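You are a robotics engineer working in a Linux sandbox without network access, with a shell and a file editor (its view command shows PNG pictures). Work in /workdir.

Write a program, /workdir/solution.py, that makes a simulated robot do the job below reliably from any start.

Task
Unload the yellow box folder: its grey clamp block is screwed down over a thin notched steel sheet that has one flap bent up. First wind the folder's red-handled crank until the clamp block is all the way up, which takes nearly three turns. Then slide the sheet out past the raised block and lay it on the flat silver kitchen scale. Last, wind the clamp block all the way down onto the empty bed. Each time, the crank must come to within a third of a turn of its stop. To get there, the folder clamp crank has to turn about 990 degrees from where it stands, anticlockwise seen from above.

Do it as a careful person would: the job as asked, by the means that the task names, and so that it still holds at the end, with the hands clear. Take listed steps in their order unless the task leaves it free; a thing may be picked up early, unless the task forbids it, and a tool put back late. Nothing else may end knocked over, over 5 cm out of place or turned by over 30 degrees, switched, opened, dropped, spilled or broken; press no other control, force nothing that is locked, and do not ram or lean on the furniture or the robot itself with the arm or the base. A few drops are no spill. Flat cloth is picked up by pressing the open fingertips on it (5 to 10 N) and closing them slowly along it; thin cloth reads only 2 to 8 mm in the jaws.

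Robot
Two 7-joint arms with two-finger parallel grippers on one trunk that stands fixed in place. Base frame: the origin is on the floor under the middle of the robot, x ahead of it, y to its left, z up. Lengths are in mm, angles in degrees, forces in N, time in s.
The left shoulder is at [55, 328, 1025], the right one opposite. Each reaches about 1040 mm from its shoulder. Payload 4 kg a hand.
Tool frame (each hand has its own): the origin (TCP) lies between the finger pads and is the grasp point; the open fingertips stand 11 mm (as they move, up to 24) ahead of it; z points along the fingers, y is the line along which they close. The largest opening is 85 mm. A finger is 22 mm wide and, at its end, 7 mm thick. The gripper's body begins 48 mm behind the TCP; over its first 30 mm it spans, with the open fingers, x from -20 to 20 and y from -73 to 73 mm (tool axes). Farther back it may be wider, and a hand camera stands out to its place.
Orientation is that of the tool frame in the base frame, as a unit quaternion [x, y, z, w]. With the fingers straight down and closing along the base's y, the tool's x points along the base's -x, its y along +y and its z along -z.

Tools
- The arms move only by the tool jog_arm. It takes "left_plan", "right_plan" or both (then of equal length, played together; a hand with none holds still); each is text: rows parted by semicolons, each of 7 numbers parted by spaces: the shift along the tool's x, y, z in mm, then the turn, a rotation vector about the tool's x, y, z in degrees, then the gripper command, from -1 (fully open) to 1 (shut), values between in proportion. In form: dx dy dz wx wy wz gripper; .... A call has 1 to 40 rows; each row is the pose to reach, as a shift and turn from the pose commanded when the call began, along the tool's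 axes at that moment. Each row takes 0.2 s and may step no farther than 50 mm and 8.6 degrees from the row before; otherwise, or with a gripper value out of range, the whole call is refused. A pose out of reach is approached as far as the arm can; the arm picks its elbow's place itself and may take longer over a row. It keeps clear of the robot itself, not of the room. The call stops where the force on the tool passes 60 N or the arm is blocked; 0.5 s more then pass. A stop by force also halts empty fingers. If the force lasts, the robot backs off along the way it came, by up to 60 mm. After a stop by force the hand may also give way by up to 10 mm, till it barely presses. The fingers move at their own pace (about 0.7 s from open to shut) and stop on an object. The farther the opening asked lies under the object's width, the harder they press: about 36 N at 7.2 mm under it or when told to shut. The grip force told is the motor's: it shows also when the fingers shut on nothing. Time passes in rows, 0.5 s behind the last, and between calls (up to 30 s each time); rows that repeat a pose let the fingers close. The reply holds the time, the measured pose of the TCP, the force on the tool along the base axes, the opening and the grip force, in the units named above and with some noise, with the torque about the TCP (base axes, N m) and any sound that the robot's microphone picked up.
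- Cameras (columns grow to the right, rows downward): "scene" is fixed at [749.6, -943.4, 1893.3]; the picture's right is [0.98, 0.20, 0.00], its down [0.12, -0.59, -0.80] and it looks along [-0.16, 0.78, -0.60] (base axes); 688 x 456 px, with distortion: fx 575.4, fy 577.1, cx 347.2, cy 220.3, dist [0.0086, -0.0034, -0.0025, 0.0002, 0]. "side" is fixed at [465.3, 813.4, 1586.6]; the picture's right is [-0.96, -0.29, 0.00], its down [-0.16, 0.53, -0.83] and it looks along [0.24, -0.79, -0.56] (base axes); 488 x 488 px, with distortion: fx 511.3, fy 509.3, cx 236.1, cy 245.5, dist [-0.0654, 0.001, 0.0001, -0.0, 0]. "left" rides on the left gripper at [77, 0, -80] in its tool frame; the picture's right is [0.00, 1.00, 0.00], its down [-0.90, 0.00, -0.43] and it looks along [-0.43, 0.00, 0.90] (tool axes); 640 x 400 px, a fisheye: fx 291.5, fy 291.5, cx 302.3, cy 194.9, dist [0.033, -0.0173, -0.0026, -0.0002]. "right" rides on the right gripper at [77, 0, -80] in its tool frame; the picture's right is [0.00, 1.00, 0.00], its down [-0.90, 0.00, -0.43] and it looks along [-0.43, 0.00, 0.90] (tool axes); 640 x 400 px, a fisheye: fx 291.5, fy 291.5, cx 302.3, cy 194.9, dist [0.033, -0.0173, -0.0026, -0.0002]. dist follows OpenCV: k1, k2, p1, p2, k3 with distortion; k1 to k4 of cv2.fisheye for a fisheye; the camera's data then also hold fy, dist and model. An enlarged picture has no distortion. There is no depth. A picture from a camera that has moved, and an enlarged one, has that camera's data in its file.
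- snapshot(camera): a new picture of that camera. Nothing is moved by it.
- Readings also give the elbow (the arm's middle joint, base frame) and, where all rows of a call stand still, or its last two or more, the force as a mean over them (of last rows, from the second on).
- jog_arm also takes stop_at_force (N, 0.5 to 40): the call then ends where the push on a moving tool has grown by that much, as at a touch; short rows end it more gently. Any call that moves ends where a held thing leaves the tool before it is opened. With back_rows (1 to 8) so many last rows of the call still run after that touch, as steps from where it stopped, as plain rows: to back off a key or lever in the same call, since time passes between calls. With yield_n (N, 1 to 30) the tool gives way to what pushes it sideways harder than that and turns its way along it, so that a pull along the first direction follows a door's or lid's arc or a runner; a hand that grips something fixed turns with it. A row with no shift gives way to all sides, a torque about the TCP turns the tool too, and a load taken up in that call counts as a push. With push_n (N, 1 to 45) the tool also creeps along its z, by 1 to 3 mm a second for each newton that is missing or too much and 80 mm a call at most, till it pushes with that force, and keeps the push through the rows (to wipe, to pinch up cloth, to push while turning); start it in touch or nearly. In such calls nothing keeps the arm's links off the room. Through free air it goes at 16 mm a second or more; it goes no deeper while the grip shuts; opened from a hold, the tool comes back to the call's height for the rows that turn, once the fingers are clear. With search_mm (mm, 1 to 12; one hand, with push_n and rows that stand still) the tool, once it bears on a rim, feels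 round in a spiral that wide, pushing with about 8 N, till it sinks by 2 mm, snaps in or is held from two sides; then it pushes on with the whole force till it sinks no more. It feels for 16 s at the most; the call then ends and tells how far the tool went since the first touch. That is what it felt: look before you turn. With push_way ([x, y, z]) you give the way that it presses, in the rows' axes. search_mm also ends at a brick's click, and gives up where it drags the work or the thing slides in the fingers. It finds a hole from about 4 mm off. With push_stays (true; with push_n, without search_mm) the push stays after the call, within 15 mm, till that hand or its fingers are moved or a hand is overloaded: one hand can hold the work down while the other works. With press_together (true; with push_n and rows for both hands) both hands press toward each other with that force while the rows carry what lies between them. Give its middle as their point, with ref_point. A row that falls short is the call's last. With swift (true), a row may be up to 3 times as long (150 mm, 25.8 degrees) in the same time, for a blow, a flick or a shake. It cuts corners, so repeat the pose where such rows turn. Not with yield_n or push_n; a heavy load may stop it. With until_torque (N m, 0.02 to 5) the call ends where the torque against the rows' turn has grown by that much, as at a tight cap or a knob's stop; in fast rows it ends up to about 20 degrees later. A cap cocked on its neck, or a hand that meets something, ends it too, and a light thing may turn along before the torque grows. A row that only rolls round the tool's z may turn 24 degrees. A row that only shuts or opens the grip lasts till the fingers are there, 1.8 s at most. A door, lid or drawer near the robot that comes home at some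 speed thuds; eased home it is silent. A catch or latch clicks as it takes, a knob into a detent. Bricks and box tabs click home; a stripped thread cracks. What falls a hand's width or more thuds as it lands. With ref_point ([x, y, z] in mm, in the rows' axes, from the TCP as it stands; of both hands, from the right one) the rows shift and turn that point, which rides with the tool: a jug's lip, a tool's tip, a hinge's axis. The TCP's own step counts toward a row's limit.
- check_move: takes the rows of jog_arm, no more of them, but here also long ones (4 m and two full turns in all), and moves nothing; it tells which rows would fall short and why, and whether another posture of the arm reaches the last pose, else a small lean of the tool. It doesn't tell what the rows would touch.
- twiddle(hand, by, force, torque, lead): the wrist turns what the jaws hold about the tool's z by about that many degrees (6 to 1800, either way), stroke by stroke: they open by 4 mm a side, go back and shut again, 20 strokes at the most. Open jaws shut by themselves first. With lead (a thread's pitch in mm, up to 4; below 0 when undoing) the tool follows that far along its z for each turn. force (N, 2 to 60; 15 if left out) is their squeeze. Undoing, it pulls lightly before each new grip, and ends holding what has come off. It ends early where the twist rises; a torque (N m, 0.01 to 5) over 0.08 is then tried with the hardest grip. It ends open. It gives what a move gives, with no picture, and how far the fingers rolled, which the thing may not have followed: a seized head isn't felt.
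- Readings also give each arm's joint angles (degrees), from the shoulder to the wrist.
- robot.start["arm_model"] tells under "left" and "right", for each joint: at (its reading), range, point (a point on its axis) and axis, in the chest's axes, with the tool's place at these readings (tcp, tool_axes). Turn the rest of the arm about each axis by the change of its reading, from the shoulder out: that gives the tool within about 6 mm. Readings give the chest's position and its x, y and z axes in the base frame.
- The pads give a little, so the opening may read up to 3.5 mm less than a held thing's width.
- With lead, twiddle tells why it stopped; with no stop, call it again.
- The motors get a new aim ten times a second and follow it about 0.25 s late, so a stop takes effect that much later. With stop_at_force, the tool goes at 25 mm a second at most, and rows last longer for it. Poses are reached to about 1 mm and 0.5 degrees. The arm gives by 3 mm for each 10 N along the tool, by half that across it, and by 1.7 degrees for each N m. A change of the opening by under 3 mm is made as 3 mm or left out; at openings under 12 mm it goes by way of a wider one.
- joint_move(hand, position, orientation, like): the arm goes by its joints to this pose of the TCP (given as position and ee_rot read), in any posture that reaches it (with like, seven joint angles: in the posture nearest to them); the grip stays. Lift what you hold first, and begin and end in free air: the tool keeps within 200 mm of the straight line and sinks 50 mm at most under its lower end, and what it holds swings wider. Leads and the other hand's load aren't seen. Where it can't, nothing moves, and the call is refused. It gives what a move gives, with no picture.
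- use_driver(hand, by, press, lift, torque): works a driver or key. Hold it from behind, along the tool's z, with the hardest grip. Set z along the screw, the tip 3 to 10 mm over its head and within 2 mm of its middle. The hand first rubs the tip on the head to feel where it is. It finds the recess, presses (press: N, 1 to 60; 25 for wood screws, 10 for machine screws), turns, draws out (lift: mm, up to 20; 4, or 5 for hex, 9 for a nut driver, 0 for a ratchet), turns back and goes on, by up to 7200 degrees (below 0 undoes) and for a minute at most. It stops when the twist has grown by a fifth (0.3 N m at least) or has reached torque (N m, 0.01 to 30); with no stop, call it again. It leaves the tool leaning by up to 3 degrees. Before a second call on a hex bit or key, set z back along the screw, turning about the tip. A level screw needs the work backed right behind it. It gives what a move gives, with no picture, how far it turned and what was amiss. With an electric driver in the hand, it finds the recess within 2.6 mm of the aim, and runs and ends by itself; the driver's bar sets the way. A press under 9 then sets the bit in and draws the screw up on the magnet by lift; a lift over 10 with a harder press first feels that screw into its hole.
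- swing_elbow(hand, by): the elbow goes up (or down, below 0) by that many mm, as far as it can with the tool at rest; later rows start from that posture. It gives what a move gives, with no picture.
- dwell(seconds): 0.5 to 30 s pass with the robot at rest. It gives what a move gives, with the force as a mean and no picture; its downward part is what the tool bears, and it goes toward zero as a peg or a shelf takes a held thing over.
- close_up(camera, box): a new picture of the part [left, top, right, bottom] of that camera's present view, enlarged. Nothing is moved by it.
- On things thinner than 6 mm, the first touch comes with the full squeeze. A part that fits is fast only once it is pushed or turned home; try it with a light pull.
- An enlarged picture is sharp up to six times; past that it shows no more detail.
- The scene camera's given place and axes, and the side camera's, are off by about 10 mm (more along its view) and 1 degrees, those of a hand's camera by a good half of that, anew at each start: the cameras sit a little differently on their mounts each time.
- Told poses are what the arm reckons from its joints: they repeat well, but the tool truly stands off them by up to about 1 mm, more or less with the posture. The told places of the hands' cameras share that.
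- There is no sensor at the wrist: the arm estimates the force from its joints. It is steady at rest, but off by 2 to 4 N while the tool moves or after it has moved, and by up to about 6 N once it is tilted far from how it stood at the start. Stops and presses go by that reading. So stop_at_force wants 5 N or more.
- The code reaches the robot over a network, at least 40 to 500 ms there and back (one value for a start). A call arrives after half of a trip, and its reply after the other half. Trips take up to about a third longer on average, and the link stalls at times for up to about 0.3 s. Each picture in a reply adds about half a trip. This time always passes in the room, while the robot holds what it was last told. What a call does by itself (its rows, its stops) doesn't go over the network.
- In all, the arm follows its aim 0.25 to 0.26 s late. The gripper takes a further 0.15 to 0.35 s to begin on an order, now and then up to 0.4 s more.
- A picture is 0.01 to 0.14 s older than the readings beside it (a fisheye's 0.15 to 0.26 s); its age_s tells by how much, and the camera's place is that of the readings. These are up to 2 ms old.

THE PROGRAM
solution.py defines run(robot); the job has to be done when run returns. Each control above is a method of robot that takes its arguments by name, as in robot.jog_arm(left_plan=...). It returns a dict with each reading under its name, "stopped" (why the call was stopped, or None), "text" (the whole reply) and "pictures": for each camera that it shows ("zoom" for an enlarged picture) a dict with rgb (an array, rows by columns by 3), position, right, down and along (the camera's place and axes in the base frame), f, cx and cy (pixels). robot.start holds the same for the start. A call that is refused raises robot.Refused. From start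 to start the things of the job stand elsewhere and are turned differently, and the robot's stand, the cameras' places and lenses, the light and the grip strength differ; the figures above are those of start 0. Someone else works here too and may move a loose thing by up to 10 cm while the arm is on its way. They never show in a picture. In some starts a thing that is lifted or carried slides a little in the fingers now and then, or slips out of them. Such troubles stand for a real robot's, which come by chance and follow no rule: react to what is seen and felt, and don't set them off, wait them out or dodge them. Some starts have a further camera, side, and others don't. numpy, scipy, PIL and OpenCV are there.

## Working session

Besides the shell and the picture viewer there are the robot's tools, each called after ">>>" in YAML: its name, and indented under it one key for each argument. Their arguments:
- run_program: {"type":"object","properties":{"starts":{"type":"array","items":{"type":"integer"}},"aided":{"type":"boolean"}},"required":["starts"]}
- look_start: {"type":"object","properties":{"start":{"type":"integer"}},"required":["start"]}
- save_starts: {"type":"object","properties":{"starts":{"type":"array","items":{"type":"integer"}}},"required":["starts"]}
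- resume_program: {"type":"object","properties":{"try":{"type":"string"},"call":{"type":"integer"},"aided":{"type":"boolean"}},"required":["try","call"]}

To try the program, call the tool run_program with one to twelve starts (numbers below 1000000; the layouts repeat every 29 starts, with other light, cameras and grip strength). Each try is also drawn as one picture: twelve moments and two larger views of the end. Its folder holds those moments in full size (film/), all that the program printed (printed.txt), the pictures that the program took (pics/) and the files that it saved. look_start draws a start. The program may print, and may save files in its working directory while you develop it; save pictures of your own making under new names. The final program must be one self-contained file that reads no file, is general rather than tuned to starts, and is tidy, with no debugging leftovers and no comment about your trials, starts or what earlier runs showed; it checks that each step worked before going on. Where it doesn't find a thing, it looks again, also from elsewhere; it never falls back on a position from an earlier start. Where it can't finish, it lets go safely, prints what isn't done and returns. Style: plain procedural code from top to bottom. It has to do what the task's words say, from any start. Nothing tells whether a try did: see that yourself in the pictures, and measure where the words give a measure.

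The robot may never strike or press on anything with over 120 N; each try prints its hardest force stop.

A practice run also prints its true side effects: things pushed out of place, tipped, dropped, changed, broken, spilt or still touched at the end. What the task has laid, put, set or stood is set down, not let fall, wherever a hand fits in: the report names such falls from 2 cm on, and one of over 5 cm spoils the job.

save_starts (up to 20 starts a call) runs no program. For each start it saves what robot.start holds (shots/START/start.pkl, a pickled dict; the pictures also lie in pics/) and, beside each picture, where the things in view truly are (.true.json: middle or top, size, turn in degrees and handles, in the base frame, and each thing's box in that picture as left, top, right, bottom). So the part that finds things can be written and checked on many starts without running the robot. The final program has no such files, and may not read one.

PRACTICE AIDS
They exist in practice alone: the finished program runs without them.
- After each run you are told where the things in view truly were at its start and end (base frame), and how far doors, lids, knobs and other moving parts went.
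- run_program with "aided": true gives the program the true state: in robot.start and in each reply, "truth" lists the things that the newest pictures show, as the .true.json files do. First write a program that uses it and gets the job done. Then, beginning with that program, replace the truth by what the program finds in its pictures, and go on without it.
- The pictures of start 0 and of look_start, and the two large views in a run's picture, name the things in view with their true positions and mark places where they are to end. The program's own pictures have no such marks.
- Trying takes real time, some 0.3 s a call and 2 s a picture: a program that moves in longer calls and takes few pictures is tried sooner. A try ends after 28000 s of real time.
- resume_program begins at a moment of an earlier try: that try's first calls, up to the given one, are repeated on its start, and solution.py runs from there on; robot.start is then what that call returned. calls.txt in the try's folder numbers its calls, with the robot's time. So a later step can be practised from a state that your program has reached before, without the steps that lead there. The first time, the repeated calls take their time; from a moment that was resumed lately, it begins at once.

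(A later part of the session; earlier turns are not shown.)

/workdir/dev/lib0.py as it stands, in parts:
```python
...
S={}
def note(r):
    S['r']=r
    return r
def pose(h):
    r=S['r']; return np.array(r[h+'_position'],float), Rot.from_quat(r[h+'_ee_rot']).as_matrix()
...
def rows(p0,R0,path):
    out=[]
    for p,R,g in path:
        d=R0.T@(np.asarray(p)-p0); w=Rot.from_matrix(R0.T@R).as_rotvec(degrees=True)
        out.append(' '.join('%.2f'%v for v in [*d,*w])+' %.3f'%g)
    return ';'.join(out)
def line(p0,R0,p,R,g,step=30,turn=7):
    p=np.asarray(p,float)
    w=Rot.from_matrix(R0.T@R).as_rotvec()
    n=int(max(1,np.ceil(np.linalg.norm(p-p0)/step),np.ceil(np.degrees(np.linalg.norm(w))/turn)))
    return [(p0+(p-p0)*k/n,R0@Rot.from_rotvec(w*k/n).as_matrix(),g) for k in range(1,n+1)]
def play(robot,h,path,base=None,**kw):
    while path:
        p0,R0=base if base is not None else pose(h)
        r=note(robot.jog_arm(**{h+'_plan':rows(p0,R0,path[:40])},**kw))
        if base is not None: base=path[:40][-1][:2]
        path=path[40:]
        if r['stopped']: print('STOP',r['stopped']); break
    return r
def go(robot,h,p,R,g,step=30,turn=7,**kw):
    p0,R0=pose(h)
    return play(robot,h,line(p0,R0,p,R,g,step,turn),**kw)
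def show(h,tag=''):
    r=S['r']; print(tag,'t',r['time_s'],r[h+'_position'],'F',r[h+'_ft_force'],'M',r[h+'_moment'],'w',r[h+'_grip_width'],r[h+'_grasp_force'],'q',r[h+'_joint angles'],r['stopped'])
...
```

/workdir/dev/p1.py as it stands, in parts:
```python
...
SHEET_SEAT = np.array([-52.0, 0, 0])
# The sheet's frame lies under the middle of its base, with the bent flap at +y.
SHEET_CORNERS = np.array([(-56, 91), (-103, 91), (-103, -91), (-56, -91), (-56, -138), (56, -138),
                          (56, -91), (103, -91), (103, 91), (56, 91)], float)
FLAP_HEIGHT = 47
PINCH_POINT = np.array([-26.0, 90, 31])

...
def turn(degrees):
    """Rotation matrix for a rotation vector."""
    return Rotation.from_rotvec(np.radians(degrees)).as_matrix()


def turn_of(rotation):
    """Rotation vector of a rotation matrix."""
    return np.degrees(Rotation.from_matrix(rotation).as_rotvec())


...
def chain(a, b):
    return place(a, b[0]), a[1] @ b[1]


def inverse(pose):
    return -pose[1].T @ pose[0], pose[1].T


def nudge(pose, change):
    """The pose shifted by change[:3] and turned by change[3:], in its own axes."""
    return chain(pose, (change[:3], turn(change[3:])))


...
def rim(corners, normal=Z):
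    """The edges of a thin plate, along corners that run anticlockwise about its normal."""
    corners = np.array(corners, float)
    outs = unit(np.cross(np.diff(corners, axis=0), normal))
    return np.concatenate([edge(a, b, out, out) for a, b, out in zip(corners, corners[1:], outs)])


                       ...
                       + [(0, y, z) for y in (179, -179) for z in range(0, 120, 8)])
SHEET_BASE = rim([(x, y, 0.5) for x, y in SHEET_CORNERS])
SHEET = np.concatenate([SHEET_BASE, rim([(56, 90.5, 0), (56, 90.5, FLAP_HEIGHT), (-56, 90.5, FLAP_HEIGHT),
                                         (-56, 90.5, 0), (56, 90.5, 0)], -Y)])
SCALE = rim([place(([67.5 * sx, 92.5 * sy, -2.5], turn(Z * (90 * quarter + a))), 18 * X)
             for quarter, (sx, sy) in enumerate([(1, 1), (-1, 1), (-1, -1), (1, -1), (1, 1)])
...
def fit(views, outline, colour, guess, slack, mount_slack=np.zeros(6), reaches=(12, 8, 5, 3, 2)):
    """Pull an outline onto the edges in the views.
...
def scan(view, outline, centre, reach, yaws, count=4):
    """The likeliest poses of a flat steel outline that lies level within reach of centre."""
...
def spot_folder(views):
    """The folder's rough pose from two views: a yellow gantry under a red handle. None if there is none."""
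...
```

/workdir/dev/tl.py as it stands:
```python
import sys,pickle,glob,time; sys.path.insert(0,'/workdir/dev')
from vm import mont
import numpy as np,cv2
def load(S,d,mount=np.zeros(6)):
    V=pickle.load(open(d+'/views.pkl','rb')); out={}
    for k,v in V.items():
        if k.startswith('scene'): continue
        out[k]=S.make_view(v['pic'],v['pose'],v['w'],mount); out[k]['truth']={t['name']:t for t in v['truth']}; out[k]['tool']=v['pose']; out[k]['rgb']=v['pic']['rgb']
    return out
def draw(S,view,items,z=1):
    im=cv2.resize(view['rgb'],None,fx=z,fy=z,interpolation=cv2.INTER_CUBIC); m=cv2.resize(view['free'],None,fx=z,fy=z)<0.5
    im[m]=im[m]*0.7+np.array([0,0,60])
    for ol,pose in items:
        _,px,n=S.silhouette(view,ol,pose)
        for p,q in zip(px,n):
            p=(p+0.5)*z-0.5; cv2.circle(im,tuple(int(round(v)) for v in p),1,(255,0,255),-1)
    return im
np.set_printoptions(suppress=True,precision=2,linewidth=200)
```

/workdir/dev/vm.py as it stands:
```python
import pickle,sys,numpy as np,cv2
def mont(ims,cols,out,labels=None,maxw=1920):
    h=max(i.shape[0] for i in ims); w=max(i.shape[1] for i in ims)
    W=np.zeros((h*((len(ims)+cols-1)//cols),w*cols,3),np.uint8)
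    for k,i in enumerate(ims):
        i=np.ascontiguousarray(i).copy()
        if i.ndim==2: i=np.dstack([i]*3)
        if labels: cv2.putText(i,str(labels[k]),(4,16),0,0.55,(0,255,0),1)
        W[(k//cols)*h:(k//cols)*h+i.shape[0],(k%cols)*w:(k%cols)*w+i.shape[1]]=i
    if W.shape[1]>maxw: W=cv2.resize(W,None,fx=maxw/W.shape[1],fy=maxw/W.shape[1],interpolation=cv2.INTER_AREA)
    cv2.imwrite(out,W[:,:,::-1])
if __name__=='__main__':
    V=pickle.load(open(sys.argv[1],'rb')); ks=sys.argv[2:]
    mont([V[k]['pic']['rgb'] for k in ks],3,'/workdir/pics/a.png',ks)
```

```bash
cd /workdir; python - <<'E'
s=open('dev/p1.py').read()
a=s.index("SHEET_CORNERS = "); b=s.index("PINCH_POINT")
s=s[:a]+'''SHEET_CORNERS = np.array([(-56.5, 91, 1.8), (-104, 91, 2), (-104, -91, 2), (-56.5, -91, 1.8), (-56.5, -139.4, 1.8),
                          (56.5, -139.4, 1.8), (56.5, -91, 1.8), (104, -91, 4.6), (104, 91, 4.6), (56.5, 91, 1.8)])
FLAP_CORNERS = np.array([(56.5, 90, 0), (56.5, 89, 48.5), (-56.5, 89, 48.5), (-56.5, 90, 0)])
'''+s[b:]
a=s.index("SHEET_BASE = "); b=s.index("SCALE = rim")
s=s[:a]+'''SHEET_BASE = rim(SHEET_CORNERS)
SHEET = np.concatenate([SHEET_BASE, rim(FLAP_CORNERS, -Y)])
SHEET_FRONT = SHEET[SHEET[:, 0, 0] < -45]
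'''+s[b:]
s=s.replace("92.5 * sy, -2.5]","92.5 * sy, -1.5]")
open('dev/p1.py','w').write(s)
E
cat > dev/t4.py <<'E'
from tl import *
import p1 as S
from p1 import *
M=pickle.load(open('dev/mounts.pkl','rb')); ims=[]
def true(v):
    t=v['truth']['notched steel blank']; return np.array(t['centre'])-[0,0,0.5],S.turn(S.Z*(t['yaw']-90))
def err(p,t):
    e=S.chain(S.inverse(t),p); return '%s%s'%(e[0].round(1),S.turn_of(e[1]).round(1))
for d in sorted(glob.glob('runs/007_*')):
    V=load(S,d); p=S.spot_folder([V['g1'],V['g2']])
    F,sh,m=S.fit([V[k] for k in ('g1','g2','f1','f2','f3')],S.GANTRY,'yellow',p,S.FOLDER_SLACK,S.MOUNT_SLACK)
    V=load(S,d,m); print(d)
    for ks in (('s1',),('s2',),('s1','s2')):
        T=true(V[ks[0]]); g=chain(F,(SHEET_SEAT+[4,-3,0],turn(Z*2)))
        p,sh,_=S.fit([V[k] for k in ks],SHEET_FRONT,'steel',g,[10,10,1,0,0,3]); print('  ',ks,err(p,T),'%.2f'%sh)
    hold=chain(inverse(V['held0']['tool']),p)
    for k in ('held1','held2','held3','held4','held5'):
        v=V[k]; T=true(v); g=chain(v['tool'],hold)
        p,sh,_=S.fit([v],SHEET_BASE,'steel',nudge(g,np.array([4,0,-3,0,3,0])),[10,1,10,1.5,8,0.7],reaches=(20,12,8,5,3,2)); print('  ',k,err(g,T),err(p,T),'%.2f'%sh,v['truth']['notched steel blank']['tilt'])
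        if d[-3:] in('256','194') and k in('held1','held4','held5'): ims+=[draw(S,v,[(SHEET_BASE,p)],1.5)]
    for ks in (('p1',),('p1','p2')):
        v=V[ks[0]]; T=true(v)
        P=S.scan(v,S.SHEET_BASE,T[0]+[30,-40,0],120,range(-180,180,3))
        R=[S.fit([V[k] for k in ks],S.SHEET,'steel',p,[20,20,10,5,5,8],reaches=(8,5,3,2)) for p in P]
        p,sh,_=max(R,key=lambda r:r[1]); print('  ',ks,err(p,T),'%.2f/%.2f'%(sh,max([r[1] for r in R if np.linalg.norm(r[0][0]-p[0])>10]+[0])))
mont(ims[0::3]+ims[1::3]+ims[2::3],2,'pics/a.png')
E
python dev/t4.py
```

```text
runs/007_start101
   ('s1',) [-0.3 -0.  -0.7][0.  0.  0.3] 0.94
   ('s2',) [-0.7  0.8 -0.3][ 0.  0. -0.] 0.97
   ('s1', 's2') [-0.5  0.7 -0.3][0.  0.  0.1] 0.90
   held1 [-0.4  2.3 -1. ][-0.2 -0.5 -0. ] [-3.8  1.8 -0.9][-0.4 -0.6 -0.4] 0.70 1
   held2 [-0.6  2.8  0.2][-0.1 -0.4  0. ] [-2.8  2.4  0.1][ 0.1  0.4 -0.3] 0.72 1
   held3 [-0.8  2.4 -0.8][ 0.1 -0.4 -0. ] [ 2.1  2.1 -0.5][ 0.3  2.5 -0.3] 0.51 1
   held4 [ 0.3  2.4 -0.1][ 0.1 -0.5 -0. ] [-2.5  1.7 -0.2][-0.  -0.3 -0.5] 1.00 1
   held5 [-0.7  3.9  0.3][-0.2 -0.5 -0. ] [-3.6  3.3  0.3][-0.2 -0.6 -0.4] 1.00 1
   ('p1',) [-1.2  1.9  1.3][ 0.   0.9 -0.1] 0.82/0.32
   ('p1', 'p2') [-0.7  0.9 -0.7][-0.  -0.1  0. ] 0.79/0.34
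runs/007_start132
   ('s1',) [0.3 0.2 2.1][ 0.  0. -0.] 0.94
   ('s2',) [ 0.4 -0.1  2.1][ 0.   0.  -0.1] 0.87
   ('s1', 's2') [0.3 0.  2. ][ 0.   0.  -0.1] 0.91
   held1 [ 0.1 -0.4  2.3][-0.2 -0.3  0. ] [ 0.7 -0.6  1.3][-0.4  0.5 -0.2] 0.87 0
   held2 [ 0.4 -0.8  2.4][ 0.  -0.3 -0.1] [ 0.9 -1.2  1.4][-0.5  0.6 -0.4] 0.90 0
   held3 [ 0.7 -0.6  2.3][-0.1 -0.4 -0.1] [ 1.3 -1.   1.6][-0.5  0.9 -0.5] 0.55 0
   held4 [ 0.  -0.9  2.2][0.6 0.4 0.1] [ 0.6 -1.2  1.4][ 0.2  0.9 -0.2] 0.71 1
   held5 [1.4 0.7 3.4][ 0.  -0.4  0.3] [1.7 0.1 2. ][-0.2  0.4 -0.1] 0.95 0
   ('p1',) [0.6 2.2 3.2][-0.2  1.6 -0.5] 0.80/0.41
   ('p1', 'p2') [1.  1.4 0.5][-0.3  0.2 -0.4] 0.73/0.33
runs/007_start163
   ('s1',) [-2.1 -1.2 -0.2][0.  0.  0.1] 0.94
   ('s2',) [-2.1  0.1  0.2][ 0.   0.  -0.2] 0.95
   ('s1', 's2') [-2.1 -0.7 -0.2][ 0.  0. -0.] 0.89
   held1 [-2.1  0.  -1.2][-0.1  0.1  0.5] [-3.8 -0.5 -0.6][-0.2  0.4  0.1] 0.68 0
   held2 [-1.8  0.5 -0.3][ 0.2 -0.3 -0. ] [-4.2 -0.  -0.7][-0.3  0.2 -0.4] 0.80 0
   held3 [-2.4  0.2 -0.4][-0.3  0.   0.1] [-2.8 -0.2 -0.9][-0.5  0.9 -0.3] 0.54 0
   held4 [-1.8 -0.4  0.8][-0.1 -0.   0.2] [-4.1 -0.8 -0.1][-0.3  0.  -0. ] 0.98 0
   held5 [-2.  -0.2 -0.1][ 0.  -0.1 -0. ] [-3.6 -1.1 -0.6][-0.3  0.3 -0.5] 0.96 0
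   ('p1',) [-1.6 -0.4  0.9][-0.1  1.2 -0.2] 0.84/0.52
   ('p1', 'p2') [-1.2 -0.7 -1.3][-0.6  0.1 -0.3] 0.76/0.43
runs/007_start194
   ('s1',) [ 0.6 -1.4  1.6][ 0.   0.  -0.2] 0.92
   ('s2',) [ 0.3 -1.9  1.9][ 0.   0.  -0.5] 0.85
   ('s1', 's2') [ 0.4 -1.7  2. ][ 0.   0.  -0.4] 0.88
   held1 [-0.2 -2.   1.8][ 0.6  0.  -0.5] [ 0.5 -2.   0.7][ 0.5  0.5 -0.5] 0.54 1
   held2 [ 0.5 -2.8  1. ][-0.1 -0.3 -0.5] [ 1.3 -2.9  0.6][ 0.1  1.  -0.7] 0.77 0
   held3 [-0.1 -1.8  5.3][ 0.1 -0.1 -0.3] [ 2.1 -1.7  5.3][ 0.3  1.8 -0.3] 0.36 1
   held4 [ 0.1 -2.1  5.6][ 0.3  0.  -0.4] [ 0.4 -2.1  0.1][ 0.1  2.2 -0.5] 0.59 2
   held5 [ 0.7 -2.5  6.7][ 0.1 -0.6 -0.6] [-0.2 -2.3  0.7][-0.   1.5 -0.5] 0.86 1
   ('p1',) [-0.2 -0.7  3.1][ 0.   1.5 -0.4] 0.81/0.40
   ('p1', 'p2') [-0.  -1.4  0.7][-0.2  0.2 -0.3] 0.75/0.29
runs/007_start225
   ('s1',) [ 2.1 -1.4  1. ][ 0.   0.  -0.2] 0.92
   ('s2',) [ 1.8 -1.3  1.1][ 0.   0.  -0.3] 0.85
   ('s1', 's2') [ 1.9 -1.4  1.1][ 0.   0.  -0.2] 0.90
   held1 [ 1.3 -2.6  1.7][ 0.   0.  -0.7] [ 1.6 -2.3  0.2][ 0.3 -0.  -0.8] 0.88 0
   held2 [ 1.3 -2.2  2. ][0.2 0.2 0.2] [ 1.4 -1.8 -0.1][0.3 0.1 0.1] 0.88 1
   held3 [ 0.3 -2.6  0.9][ 0.3  0.2 -0.3] [ 0.6 -2.2 -0.7][ 0.4  0.  -0.3] 0.54 1
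   held4 [ 0.3 -3.1  0.2][ 0.3  0.5 -0.5] [ 1.2 -2.5 -2.2][ 0.1 -0.1 -0.3] 0.59 1
   held5 [ 1.1 -3.4  1.8][ 0.4 -0.  -0.1] [ 0.9 -3.1 -0.6][ 0.6 -0.3 -0.2] 0.96 1
   ('p1',) [ 1.6 -0.4  2.3][-0.   1.  -0.2] 0.78/0.37
   ('p1', 'p2') [ 2.1 -0.8  0.2][-0.3 -0.1 -0.2] 0.73/0.22
runs/007_start256
   ('s1',) [ 0.6 -1.3 -0.9][ 0.   0.  -0.1] 0.95
   ('s2',) [ 0.3 -1.6 -0.7][ 0.   0.  -0.2] 0.87
   ('s1', 's2') [ 0.4 -1.6 -0.6][ 0.   0.  -0.2] 0.86
   held1 [ 0.7 -2.1 -1.1][-0.1 -0.1  0. ] [-1.3 -2.  -0.7][ 0.1  0.1 -0.1] 0.80 0
   held2 [ 0.1 -1.4 -1.7][ 0.2  0.  -0.1] [-0.9 -1.2 -2. ][ 0.2  0.2 -0.2] 0.78 0
   held3 [ 0.2 -2.2 -1.3][ 0.2  0.  -0.1] [ 0.1 -2.2 -1.3][ 0.2  0.6 -0.2] 0.40 1
   held4 [ 0.8 -2.1  5.3][ 0.1 -0.1 -0. ] [-1.4 -1.9 -2.2][-0.5  1.6  0.1] 0.29 2
   held5 [ 1.8 -1.9  7.1][ 0.1 -0.2 -0. ] [-1.7 -1.7  0.3][ 0.5  2.1 -0.2] 0.90 2
   ('p1',) [-0.  -0.9  1.2][-0.1  1.2 -0.3] 0.82/0.26
   ('p1', 'p2') [ 0.5 -1.8 -1.1][-0.2  0.2 -0.2] 0.78/0.22
runs/007_start287
   ('s1',) [ 0.7 -0.8  2.3][0. 0. 0.] 0.92
   ('s2',) [ 0.5 -0.9  2.4][ 0.   0.  -0.1] 0.82
   ('s1', 's2') [ 0.6 -0.8  2.4][ 0.   0.  -0.1] 0.87
   held1 [-0.7 -1.   2.2][-0.4 -0.3 -0.1] [-0.  -0.9  1.2][-0.5  0.4 -0.2] 0.91 0
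   held2 [ 0.4 -1.   3. ][-0.1 -0.2  0. ] [ 0.5 -1.1  2.4][-0.1  0.4 -0.2] 0.86 0
   held3 [ 0.3 -0.9  2.7][ 0.2 -0.2  0. ] [ 0.8 -0.8  1.5][ 0.3  0.7 -0.1] 0.57 1
   held4 [ 1.2 -2.   1.8][ 0.3 -0.2 -0.1] [ 0.1 -1.8  2.3][-0.   0.3 -0.1] 0.68 0
   held5 [ 0.5 -1.8  3. ][-0.4  0.   0.1] [-0.1 -1.5  1.9][-0.2  0.5 -0. ] 0.93 0
   ('p1',) [1.2 1.  2.5][-0.2  1.2 -0.3] 0.79/0.31
   ('p1', 'p2') [1.6 0.2 0.3][-0.2  0.1 -0.2] 0.75/0.30
runs/007_start318
   ('s1',) [-1.1 -1.2  1.5][0.  0.  0.2] 0.87
   ('s2',) [-1.3 -0.7  1.5][0.  0.  0.1] 0.85
   ('s1', 's2') [-1.3 -0.8  1.5][0.  0.  0.2] 0.91
   held1 [-0.6 -1.4  0.9][-0.2 -0.1  0.3] [-2.9 -1.2  0.9][-0.1  0.2  0.3] 0.64 0
   held2 [-0.8 -0.7  1.7][-0.3 -0.1  0.1] [-3.5 -0.4  1.8][-0.1 -0.2  0.3] 0.71 0
   held3 [-1.6 -1.8  1.1][ 0.   0.5 -0.4] [ 1.1 -1.2  0.4][ 0.4  2.4 -0.1] 0.37 0
   held4 [-0.3 -0.4  0.5][-0.1  0.   0.4] [-2.8 -0.5  1.4][ 0.1 -0.1  0.2] 0.98 0
   held5 [-1.5 -0.6  1.5][0.4 0.  0. ] [-3.8 -0.5  1.7][ 0.6  0.2 -0. ] 0.98 1
   ('p1',) [-1.2 -0.   1.9][-0.   1.2 -0.1] 0.82/0.39
   ('p1', 'p2') [-0.8 -0.8 -0.3][-0.1  0.1 -0. ] 0.78/0.33
runs/007_start349
   ('s1',) [1.1 1.2 0.9][0.  0.  0.3] 0.93
   ('s2',) [1.2 1.1 0.8][0.  0.  0.1] 0.85
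   ('s1', 's2') [1.1 1.2 0.7][0.  0.  0.2] 0.86
   held1 [2.7 1.2 0.1][ 0.1 -0.1  0.6] [-1.   1.2  1. ][0.1 0.3 0.4] 0.88 0
   held2 [2.2 1.5 0.6][ 0.2 -0.4  0.1] [-1.4  1.3  0.8][ 0.  -0.2 -0.1] 0.88 0
   held3 [ 1.7  0.8 -0.4][-0.2  0.2  0.3] [0.4 0.6 0.6][-0.1  1.6 -0.1] 0.48 0
   held4 [ 1.7  0.6 -0.4][0.1 0.2 0.2] [0.2 0.7 1. ][0.3 1.7 0.1] 0.58 0
   held5 [1.8 1.7 0.6][ 0.3 -0.4  0.4] [-1.6  1.6  0.9][ 0.2 -0.2  0.1] 0.96 1
   ('p1',) [-0.4  2.5  1.2][-0.1  1.2 -0.1] 0.85/0.33
   ('p1', 'p2') [ 0.2  2.1 -1.1][-0.4  0.2 -0.1] 0.78/0.34
runs/007_start380
   ('s1',) [ 0.7 -0.6 -0.3][0.  0.  0.2] 0.86
   ('s2',) [-0.   1.  -0.4][0. 0. 0.] 0.92
   ('s1', 's2') [ 0.5 -0.3 -0.5][ 0.   0.  -0.1] 0.90
   held1 [-0.  -0.5 -0.3][-0.4 -0.2 -0.6] [-1.2 -0.5 -1.1][-0.3  0.2 -0.6] 0.68 0
   held2 [ 0.4 -1.1 -0.1][-0.   0.1 -0.1] [-0.6 -0.8 -0.9][-0.1  0.3 -0.1] 0.90 0
   held3 [-0.1 -1.3 -0.6][ 0.  -0.2 -0.1] [ 0.7 -1.1 -0.9][-0.4  1.  -0. ] 0.56 0
   held4 [-0.1 -1.1 -0.3][-0.3 -0.  -0.3] [-1.1 -0.9 -1. ][-0.3  0.4 -0.4] 0.92 0
   held5 [-0.1 -1.6 -0.4][-0.1 -0.2 -0.2] [-0.9 -1.4 -1.5][ 0.   0.  -0.2] 0.96 0
   ('p1',) [0.6 0.5 0.1][-0.1  1.2  0. ] 0.82/0.54
   ('p1', 'p2') [ 1.1  0.1 -1.5][-0.1  0.5  0.2] 0.75/0.41
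```

View /workdir/pics/a.png

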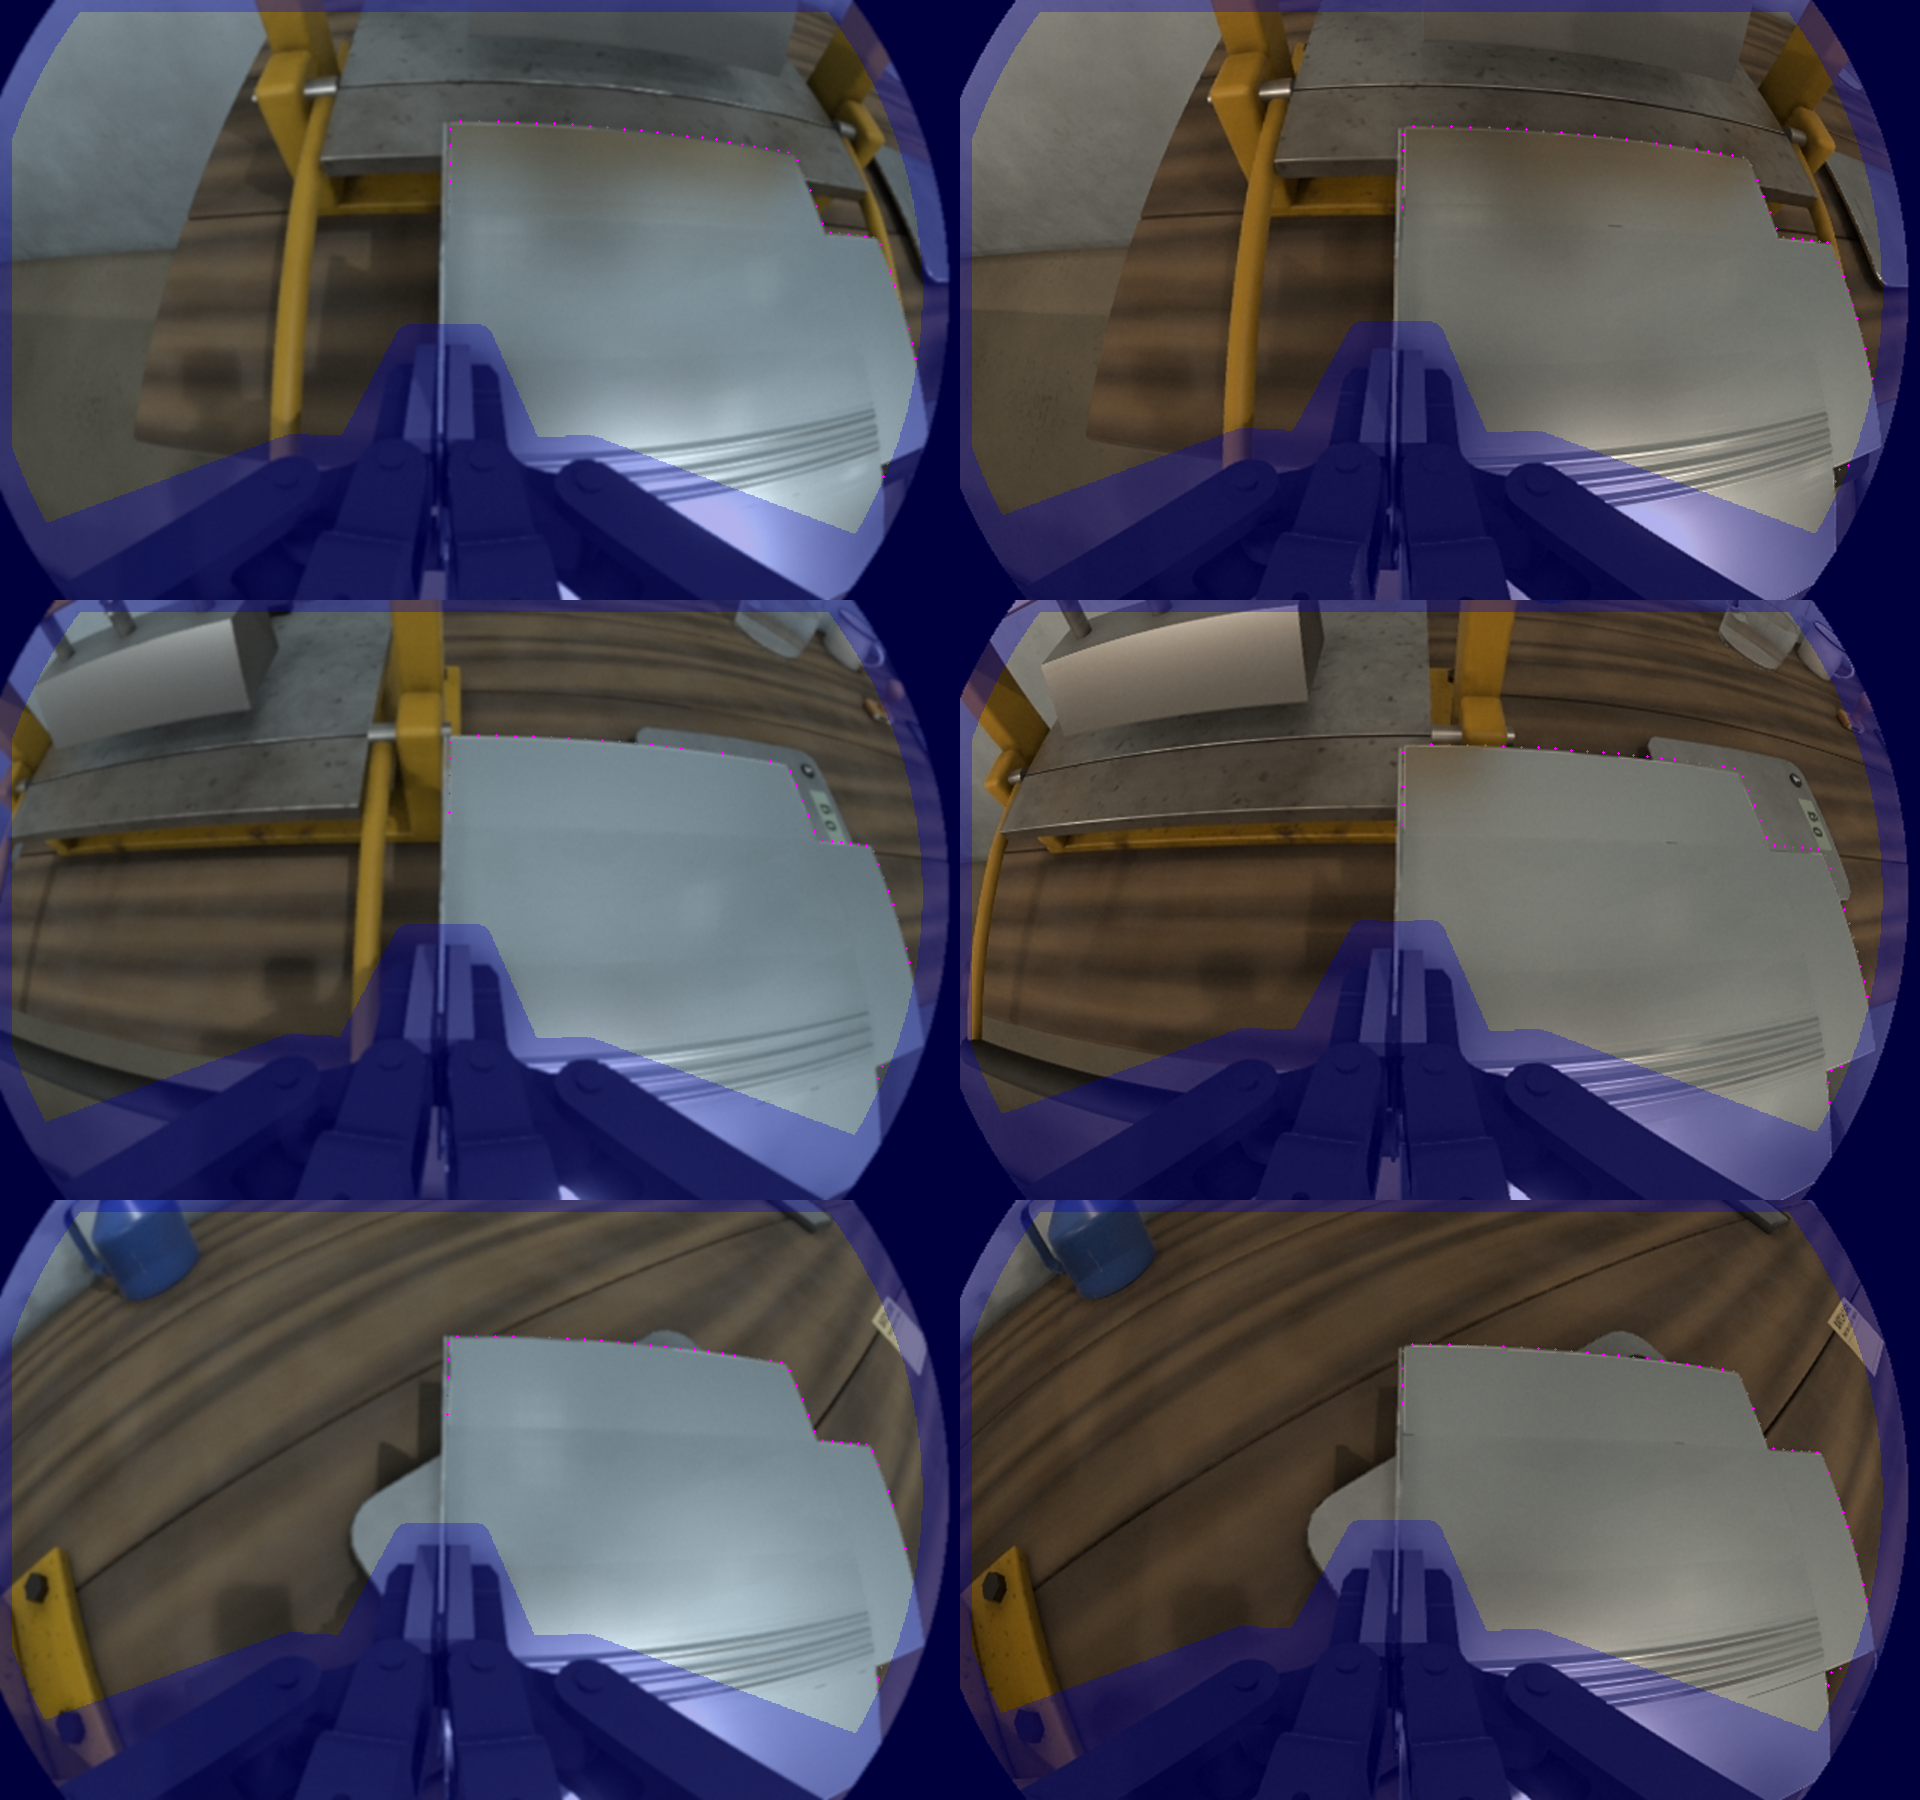

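```bash
cd /workdir; for s in 101 132 163 194 225 256 287 318 349 380; do echo == $s; cat runs/007_start$s/printed.txt | head; grep -h held runs/007_start$s/log.txt | cut -c1-48 | tr '\n' ';'; echo; done; ls runs/007_start256; grep -n "" runs/007_start256/calls.txt | sed -n 40,70p | cut -c1-220
```

```text
== 101
held0 ([780.0, 278.0, 961.0], 90.0, 0) ([810.0, ;held1 ([649.0, 281.0, 965.0], 90.0, 1) ([810.0, ;held2 ([651.0, 280.0, 998.0], 90.0, 1) ([810.0, ;held3 ([650.0, 111.0, 998.0], 90.0, 1) ([810.0, ;held4 ([649.0, -59.0, 998.0], 90.0, 1) ([810.0, ;held5 ([791.0, -171.0, 907.0], 55.0, 1) ([810.0,;
== 132
held0 ([680.0, 180.0, 961.0], 90.0, 0) ([710.0, ;held1 ([550.0, 181.0, 962.0], 90.0, 0) ([710.0, ;held2 ([550.0, 183.0, 998.0], 90.0, 0) ([710.0, ;held3 ([551.0, 13.0, 996.0], 90.0, 0) ([710.0, -;held4 ([551.0, -158.0, 996.0], 90.0, 1) ([710.0,;held5 ([693.0, -268.0, 908.0], 55.0, 0) ([710.0,;
== 163
held0 ([780.0, 279.0, 961.0], 90.0, 0) ([810.0, ;held1 ([650.0, 281.0, 964.0], 90.0, 0) ([810.0, ;held2 ([650.0, 282.0, 999.0], 90.0, 0) ([810.0, ;held3 ([650.0, 111.0, 999.0], 90.0, 0) ([810.0, ;held4 ([651.0, -58.0, 998.0], 90.0, 0) ([810.0, ;held5 ([793.0, -167.0, 907.0], 55.0, 0) ([810.0,;
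== 194
held0 ([680.0, 131.0, 961.0], 90.0, 0) ([710.0, ;held1 ([551.0, 134.0, 961.0], 90.0, 1) ([710.0, ;held2 ([550.0, 133.0, 998.0], 90.0, 0) ([710.0, ;held3 ([551.0, -36.0, 993.0], 90.0, 1) ([710.0, ;held4 ([551.0, -155.0, 992.0], 90.0, 2) ([710.0,;held5 ([693.0, -318.0, 903.0], 55.0, 1) ([710.0,;
== 225
held0 ([680.0, 132.0, 961.0], 90.0, 0) ([710.0, ;held1 ([552.0, 133.0, 962.0], 91.0, 0) ([710.0, ;held2 ([552.0, 133.0, 997.0], 90.0, 1) ([710.0, ;held3 ([551.0, -37.0, 996.0], 90.0, 1) ([710.0, ;held4 ([551.0, -156.0, 996.0], 90.0, 1) ([710.0,;held5 ([696.0, -316.0, 907.0], 55.0, 1) ([710.0,;
== 256
held0 ([680.0, 231.0, 961.0], 90.0, 0) ([710.0, ;held1 ([550.0, 233.0, 963.0], 90.0, 0) ([710.0, ;held2 ([550.0, 232.0, 999.0], 90.0, 0) ([710.0, ;held3 ([550.0, 62.0, 997.0], 90.0, 1) ([710.0, -;held4 ([550.0, 4.0, 991.0], 90.0, 2) ([710.0, -2;held5 ([692.0, -217.0, 901.0], 55.0, 2) ([710.0,;
== 287
STOP stopped in row 30 (left hand): the held thing left the tool; the commanded pose is now the measured one
held0 ([730.0, 230.0, 961.0], 90.0, 0) ([760.0, ;held1 ([601.0, 233.0, 964.0], 90.0, 0) ([760.0, ;held2 ([601.0, 233.0, 998.0], 90.0, 0) ([760.0, ;held3 ([601.0, 62.0, 998.0], 90.0, 1) ([760.0, -;held4 ([600.0, -107.0, 998.0], 90.0, 0) ([760.0,;held5 ([743.0, -218.0, 909.0], 55.0, 0) ([760.0,;
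== 318
held0 ([730.0, 180.0, 961.0], 90.0, 0) ([760.0, ;held1 ([600.0, 182.0, 963.0], 90.0, 0) ([760.0, ;held2 ([600.0, 182.0, 998.0], 90.0, 0) ([760.0, ;held3 ([598.0, 12.0, 997.0], 90.0, 0) ([760.0, -;held4 ([601.0, -158.0, 997.0], 90.0, 0) ([760.0,;held5 ([743.0, -268.0, 907.0], 55.0, 1) ([760.0,;
== 349
held0 ([629.0, 230.0, 961.0], 90.0, 0) ([660.0, ;held1 ([500.0, 231.0, 963.0], 90.0, 0) ([660.0, ;held2 ([500.0, 231.0, 998.0], 90.0, 0) ([660.0, ;held3 ([500.0, 62.0, 998.0], 90.0, 0) ([660.0, -;held4 ([500.0, 11.0, 998.0], 90.0, 0) ([660.0, -;held5 ([642.0, -219.0, 908.0], 55.0, 1) ([660.0,;
== 380
held0 ([780.0, 130.0, 961.0], 90.0, 0) ([810.0, ;held1 ([649.0, 132.0, 964.0], 90.0, 0) ([810.0, ;held2 ([650.0, 133.0, 997.0], 90.0, 0) ([810.0, ;held3 ([652.0, -37.0, 998.0], 90.0, 0) ([810.0, ;held4 ([651.0, -157.0, 998.0], 90.0, 0) ([810.0,;held5 ([794.0, -317.0, 908.0], 55.0, 0) ([810.0,;
calls.txt
film
film.png
log.txt
pics
printed.txt
solution.py
views.pkl
40:40 76.9 s jog_arm
41:41 77.1 s snapshot
42:42 77.4 s snapshot
43:43 80.6 s jog_arm
44:44 80.8 s snapshot
45:45 84.7 s jog_arm
46:46 84.9 s snapshot
47:47 85.1 s snapshot
48:48 90.1 s jog_arm
49:49 90.3 s snapshot
50:50 92.3 s jog_arm
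51:51 93.8 s jog_arm
52:52 95.0 s jog_arm
53:53 97.3 s jog_arm
54:54 97.5 s snapshot
55:55 97.8 s close_up
56:56 99.8 s jog_arm
57:57 100.0 s snapshot
58:58 100.3 s snapshot
```

```bash
cd /workdir; cat > dev/e7.py <<'E'
def run(robot):
    r=note(robot.dwell(seconds=0.5)); h='left'; show(h)
    p,R=pose(h)
    path=line(p,R,p+[0,-170,0],R,1,step=15)
    print(robot.check_move(left_plan=rows(p,R,path))['text'])
    r=play(robot,h,path); print(r['text'])
    p2,R2=pose(h)
    r=go(robot,h,p+[0,-170,0],R,1,step=15); print(r['text'])
E
cat dev/lib0.py dev/e7.py > solution.py
```

```text
(no output)
```

>>> resume_program:
  try: "007_start256"
  call: 44
  aided: true

```text
start 256: the program ran to its end; ended at 87 s after 4 calls; force stops 0; side effects: blank end a is still touched; picture: runs/010_start256/film.png
truly, at the start (base frame, mm): folder clamp crank middle [769.0, 230.0, 1141.0], turned to 90.0 degrees (shut 0.0, open 1080.0); notched steel blank middle [680.0, 230.0, 961.0], turned 90.0 degrees; kitchen scale middle [710.0, -230.0, 869.0], turned 0.0 degrees; long flap middle [602.0, 230.0, 961.0], turned to 0.0 degrees (shut 0.0, open 90.0); folder apron lever middle [590.0, 230.0, 942.0], turned to -0.0 degrees (shut 0.0, open 93.0); end flap middle [680.0, 320.0, 984.0], turned to 90.0 degrees (shut 0.0, open 90.0); folder clamp finger middle [728.0, 230.0, 989.0], slid to 2.0 (shut 0.0, open 24.0); end flap middle [680.0, 117.0, 961.0], turned to 1.0 degrees (shut 0.0, open 90.0); long flap middle [759.0, 230.0, 962.0], turned to 3.2 degrees (shut 0.0, open 90.0)
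truly, at the end (base frame, mm): folder clamp crank middle [730.0, 193.0, 1163.0], turned to 1076.2 degrees (shut 0.0, open 1080.0); notched steel blank middle [550.0, -4.0, 991.0], turned 90.0 degrees; kitchen scale middle [710.0, -230.0, 869.0], turned 0.0 degrees; end flap middle [550.0, 86.0, 1015.0], turned to 89.9 degrees (shut 0.0, open 90.0); long flap middle [471.0, -4.0, 994.0], turned to -0.0 degrees (shut 0.0, open 90.0); long flap middle [628.0, -4.0, 989.0], turned to 3.2 degrees (shut 0.0, open 90.0); folder apron lever middle [590.0, 230.0, 942.0], turned to -0.0 degrees (shut 0.0, open 93.0); end flap middle [550.0, -117.0, 990.0], turned to 1.0 degrees (shut 0.0, open 90.0); folder clamp finger middle [728.0, 230.0, 1011.0], slid to 23.9 (shut 0.0, open 24.0)
truly, parts that move: folder clamp crank turns from 0 (shut) to 1080 (open) degrees: 90 at the start, 89.4 to 1076.3 on the way, 1076.2 at the end; long flap turns from 0 (shut) to 90 (open) degrees: 0 at the start, 0 to 0 on the way, -0 at the end; folder apron lever turns from 0 (shut) to 93 (open) degrees: -0 at the start, -0 to -0 on the way, -0 at the end; end flap turns from 0 (shut) to 90 (open) degrees: 90 at the start, 90 to 90 on the way, 90 at the end; folder clamp finger slides from 0 (shut) to 24 (open) mm: 2 at the start, 2 to 23.9 on the way, 23.9 at the end; end flap turns from 0 (shut) to 90 (open) degrees: 1 at the start, 1 to 1 on the way, 1 at the end; long flap turns from 0 (shut) to 90 (open) degrees: 3.2 at the start, 3.2 to 3.2 on the way, 3.2 at the end; long flap turns from 0 (shut) to 90 (open) degrees: 0 at the start, 0 to 0 on the way, 0 at the end
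 t 82.2 [523.9, 151.9, 1028.5] F [2.2, 1.5, -1.5] M [-0.07, 0.14, -0.13] w 1.2 24.2 q [-81.2, -37.1, -85.6, 123.8, 101.5, -20.6, -134.0] None
left hand would fall short: row 5, 6, 7, 8, 9, 10, 11, 12 (row 5: the arm would meet the robot's body; short by 4.0 mm and 0.0 degrees; another posture of the arm reaches the last pose)
time_s: 86.2
left_position: [523.8, 85.4, 1028.8]
left_ee_rot: [0.904, 0.0, 0.427, -0.001]
left_ft_force: [1.7, -0.4, -2.0]
left_moment: [0.24, 0.11, 0.1]
left_grip_width: 1.2
left_grasp_force: 24.3
left_joint angles: [-79.3, -36.3, -96.0, 116.6, 135.8, -14.9, -175.4]
left_elbow: [1.1, 81.9, 1360.0]
left hand out of reach, approached as far as the arm can: row 5 (row 5: the arm would meet the robot's body; short by 4.0 mm and 0.0 degrees)
right_position: [373.8, -335.5, 1129.7]
right_ee_rot: [0.001, 1.0, 0.0, 0.0]
right_ft_force: [0.4, 1.2, 0.4]
right_moment: [-0.14, 0.08, 0.09]
right_grip_width: 85.2
right_grasp_force: 0.2
right_joint angles: [104.2, -27.7, 70.0, 92.8, 26.1, 96.6, 146.6]
right_elbow: [115.9, -512.2, 1400.2]
left joints allow a turn about the tool's z of: [360.0, 0.0]
chest position: [0.1, 0.0, 1024.8]
chest axes: [[1.0, 0.0, 0.0], [0.0, 1.0, 0.0], [0.0, 0.0, 1.0]]
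time_s: 87.1
left_position: [523.9, 85.3, 1028.4]
left_ee_rot: [0.904, 0.001, 0.427, -0.001]
left_ft_force: [2.1, 0.4, -1.9]
left_moment: [0.17, 0.17, -0.04]
left_grip_width: 1.2
left_grasp_force: 25.0
left_joint angles: [-79.4, -36.3, -96.1, 116.6, 135.7, -14.8, -175.4]
left_elbow: [1.1, 81.9, 1360.0]
left hand out of reach, approached as far as the arm can: row 1 (row 1: the arm would meet the robot's body; short by 15.0 mm and 0.0 degrees)
right_position: [373.8, -335.5, 1129.6]
right_ee_rot: [0.001, 1.0, 0.0, 0.0]
right_ft_force: [0.3, 1.0, 0.4]
right_moment: [-0.11, 0.06, 0.09]
right_grip_width: 85.2
right_grasp_force: 0.0
right_joint angles: [104.2, -27.7, 70.0, 92.8, 26.1, 96.6, 146.6]
right_elbow: [115.9, -512.2, 1400.2]
left joints allow a turn about the tool's z of: [360.0, 0.0]
chest position: [0.1, 0.0, 1024.8]
chest axes: [[1.0, 0.0, 0.0], [0.0, 1.0, 0.0], [0.0, 0.0, 1.0]]
```

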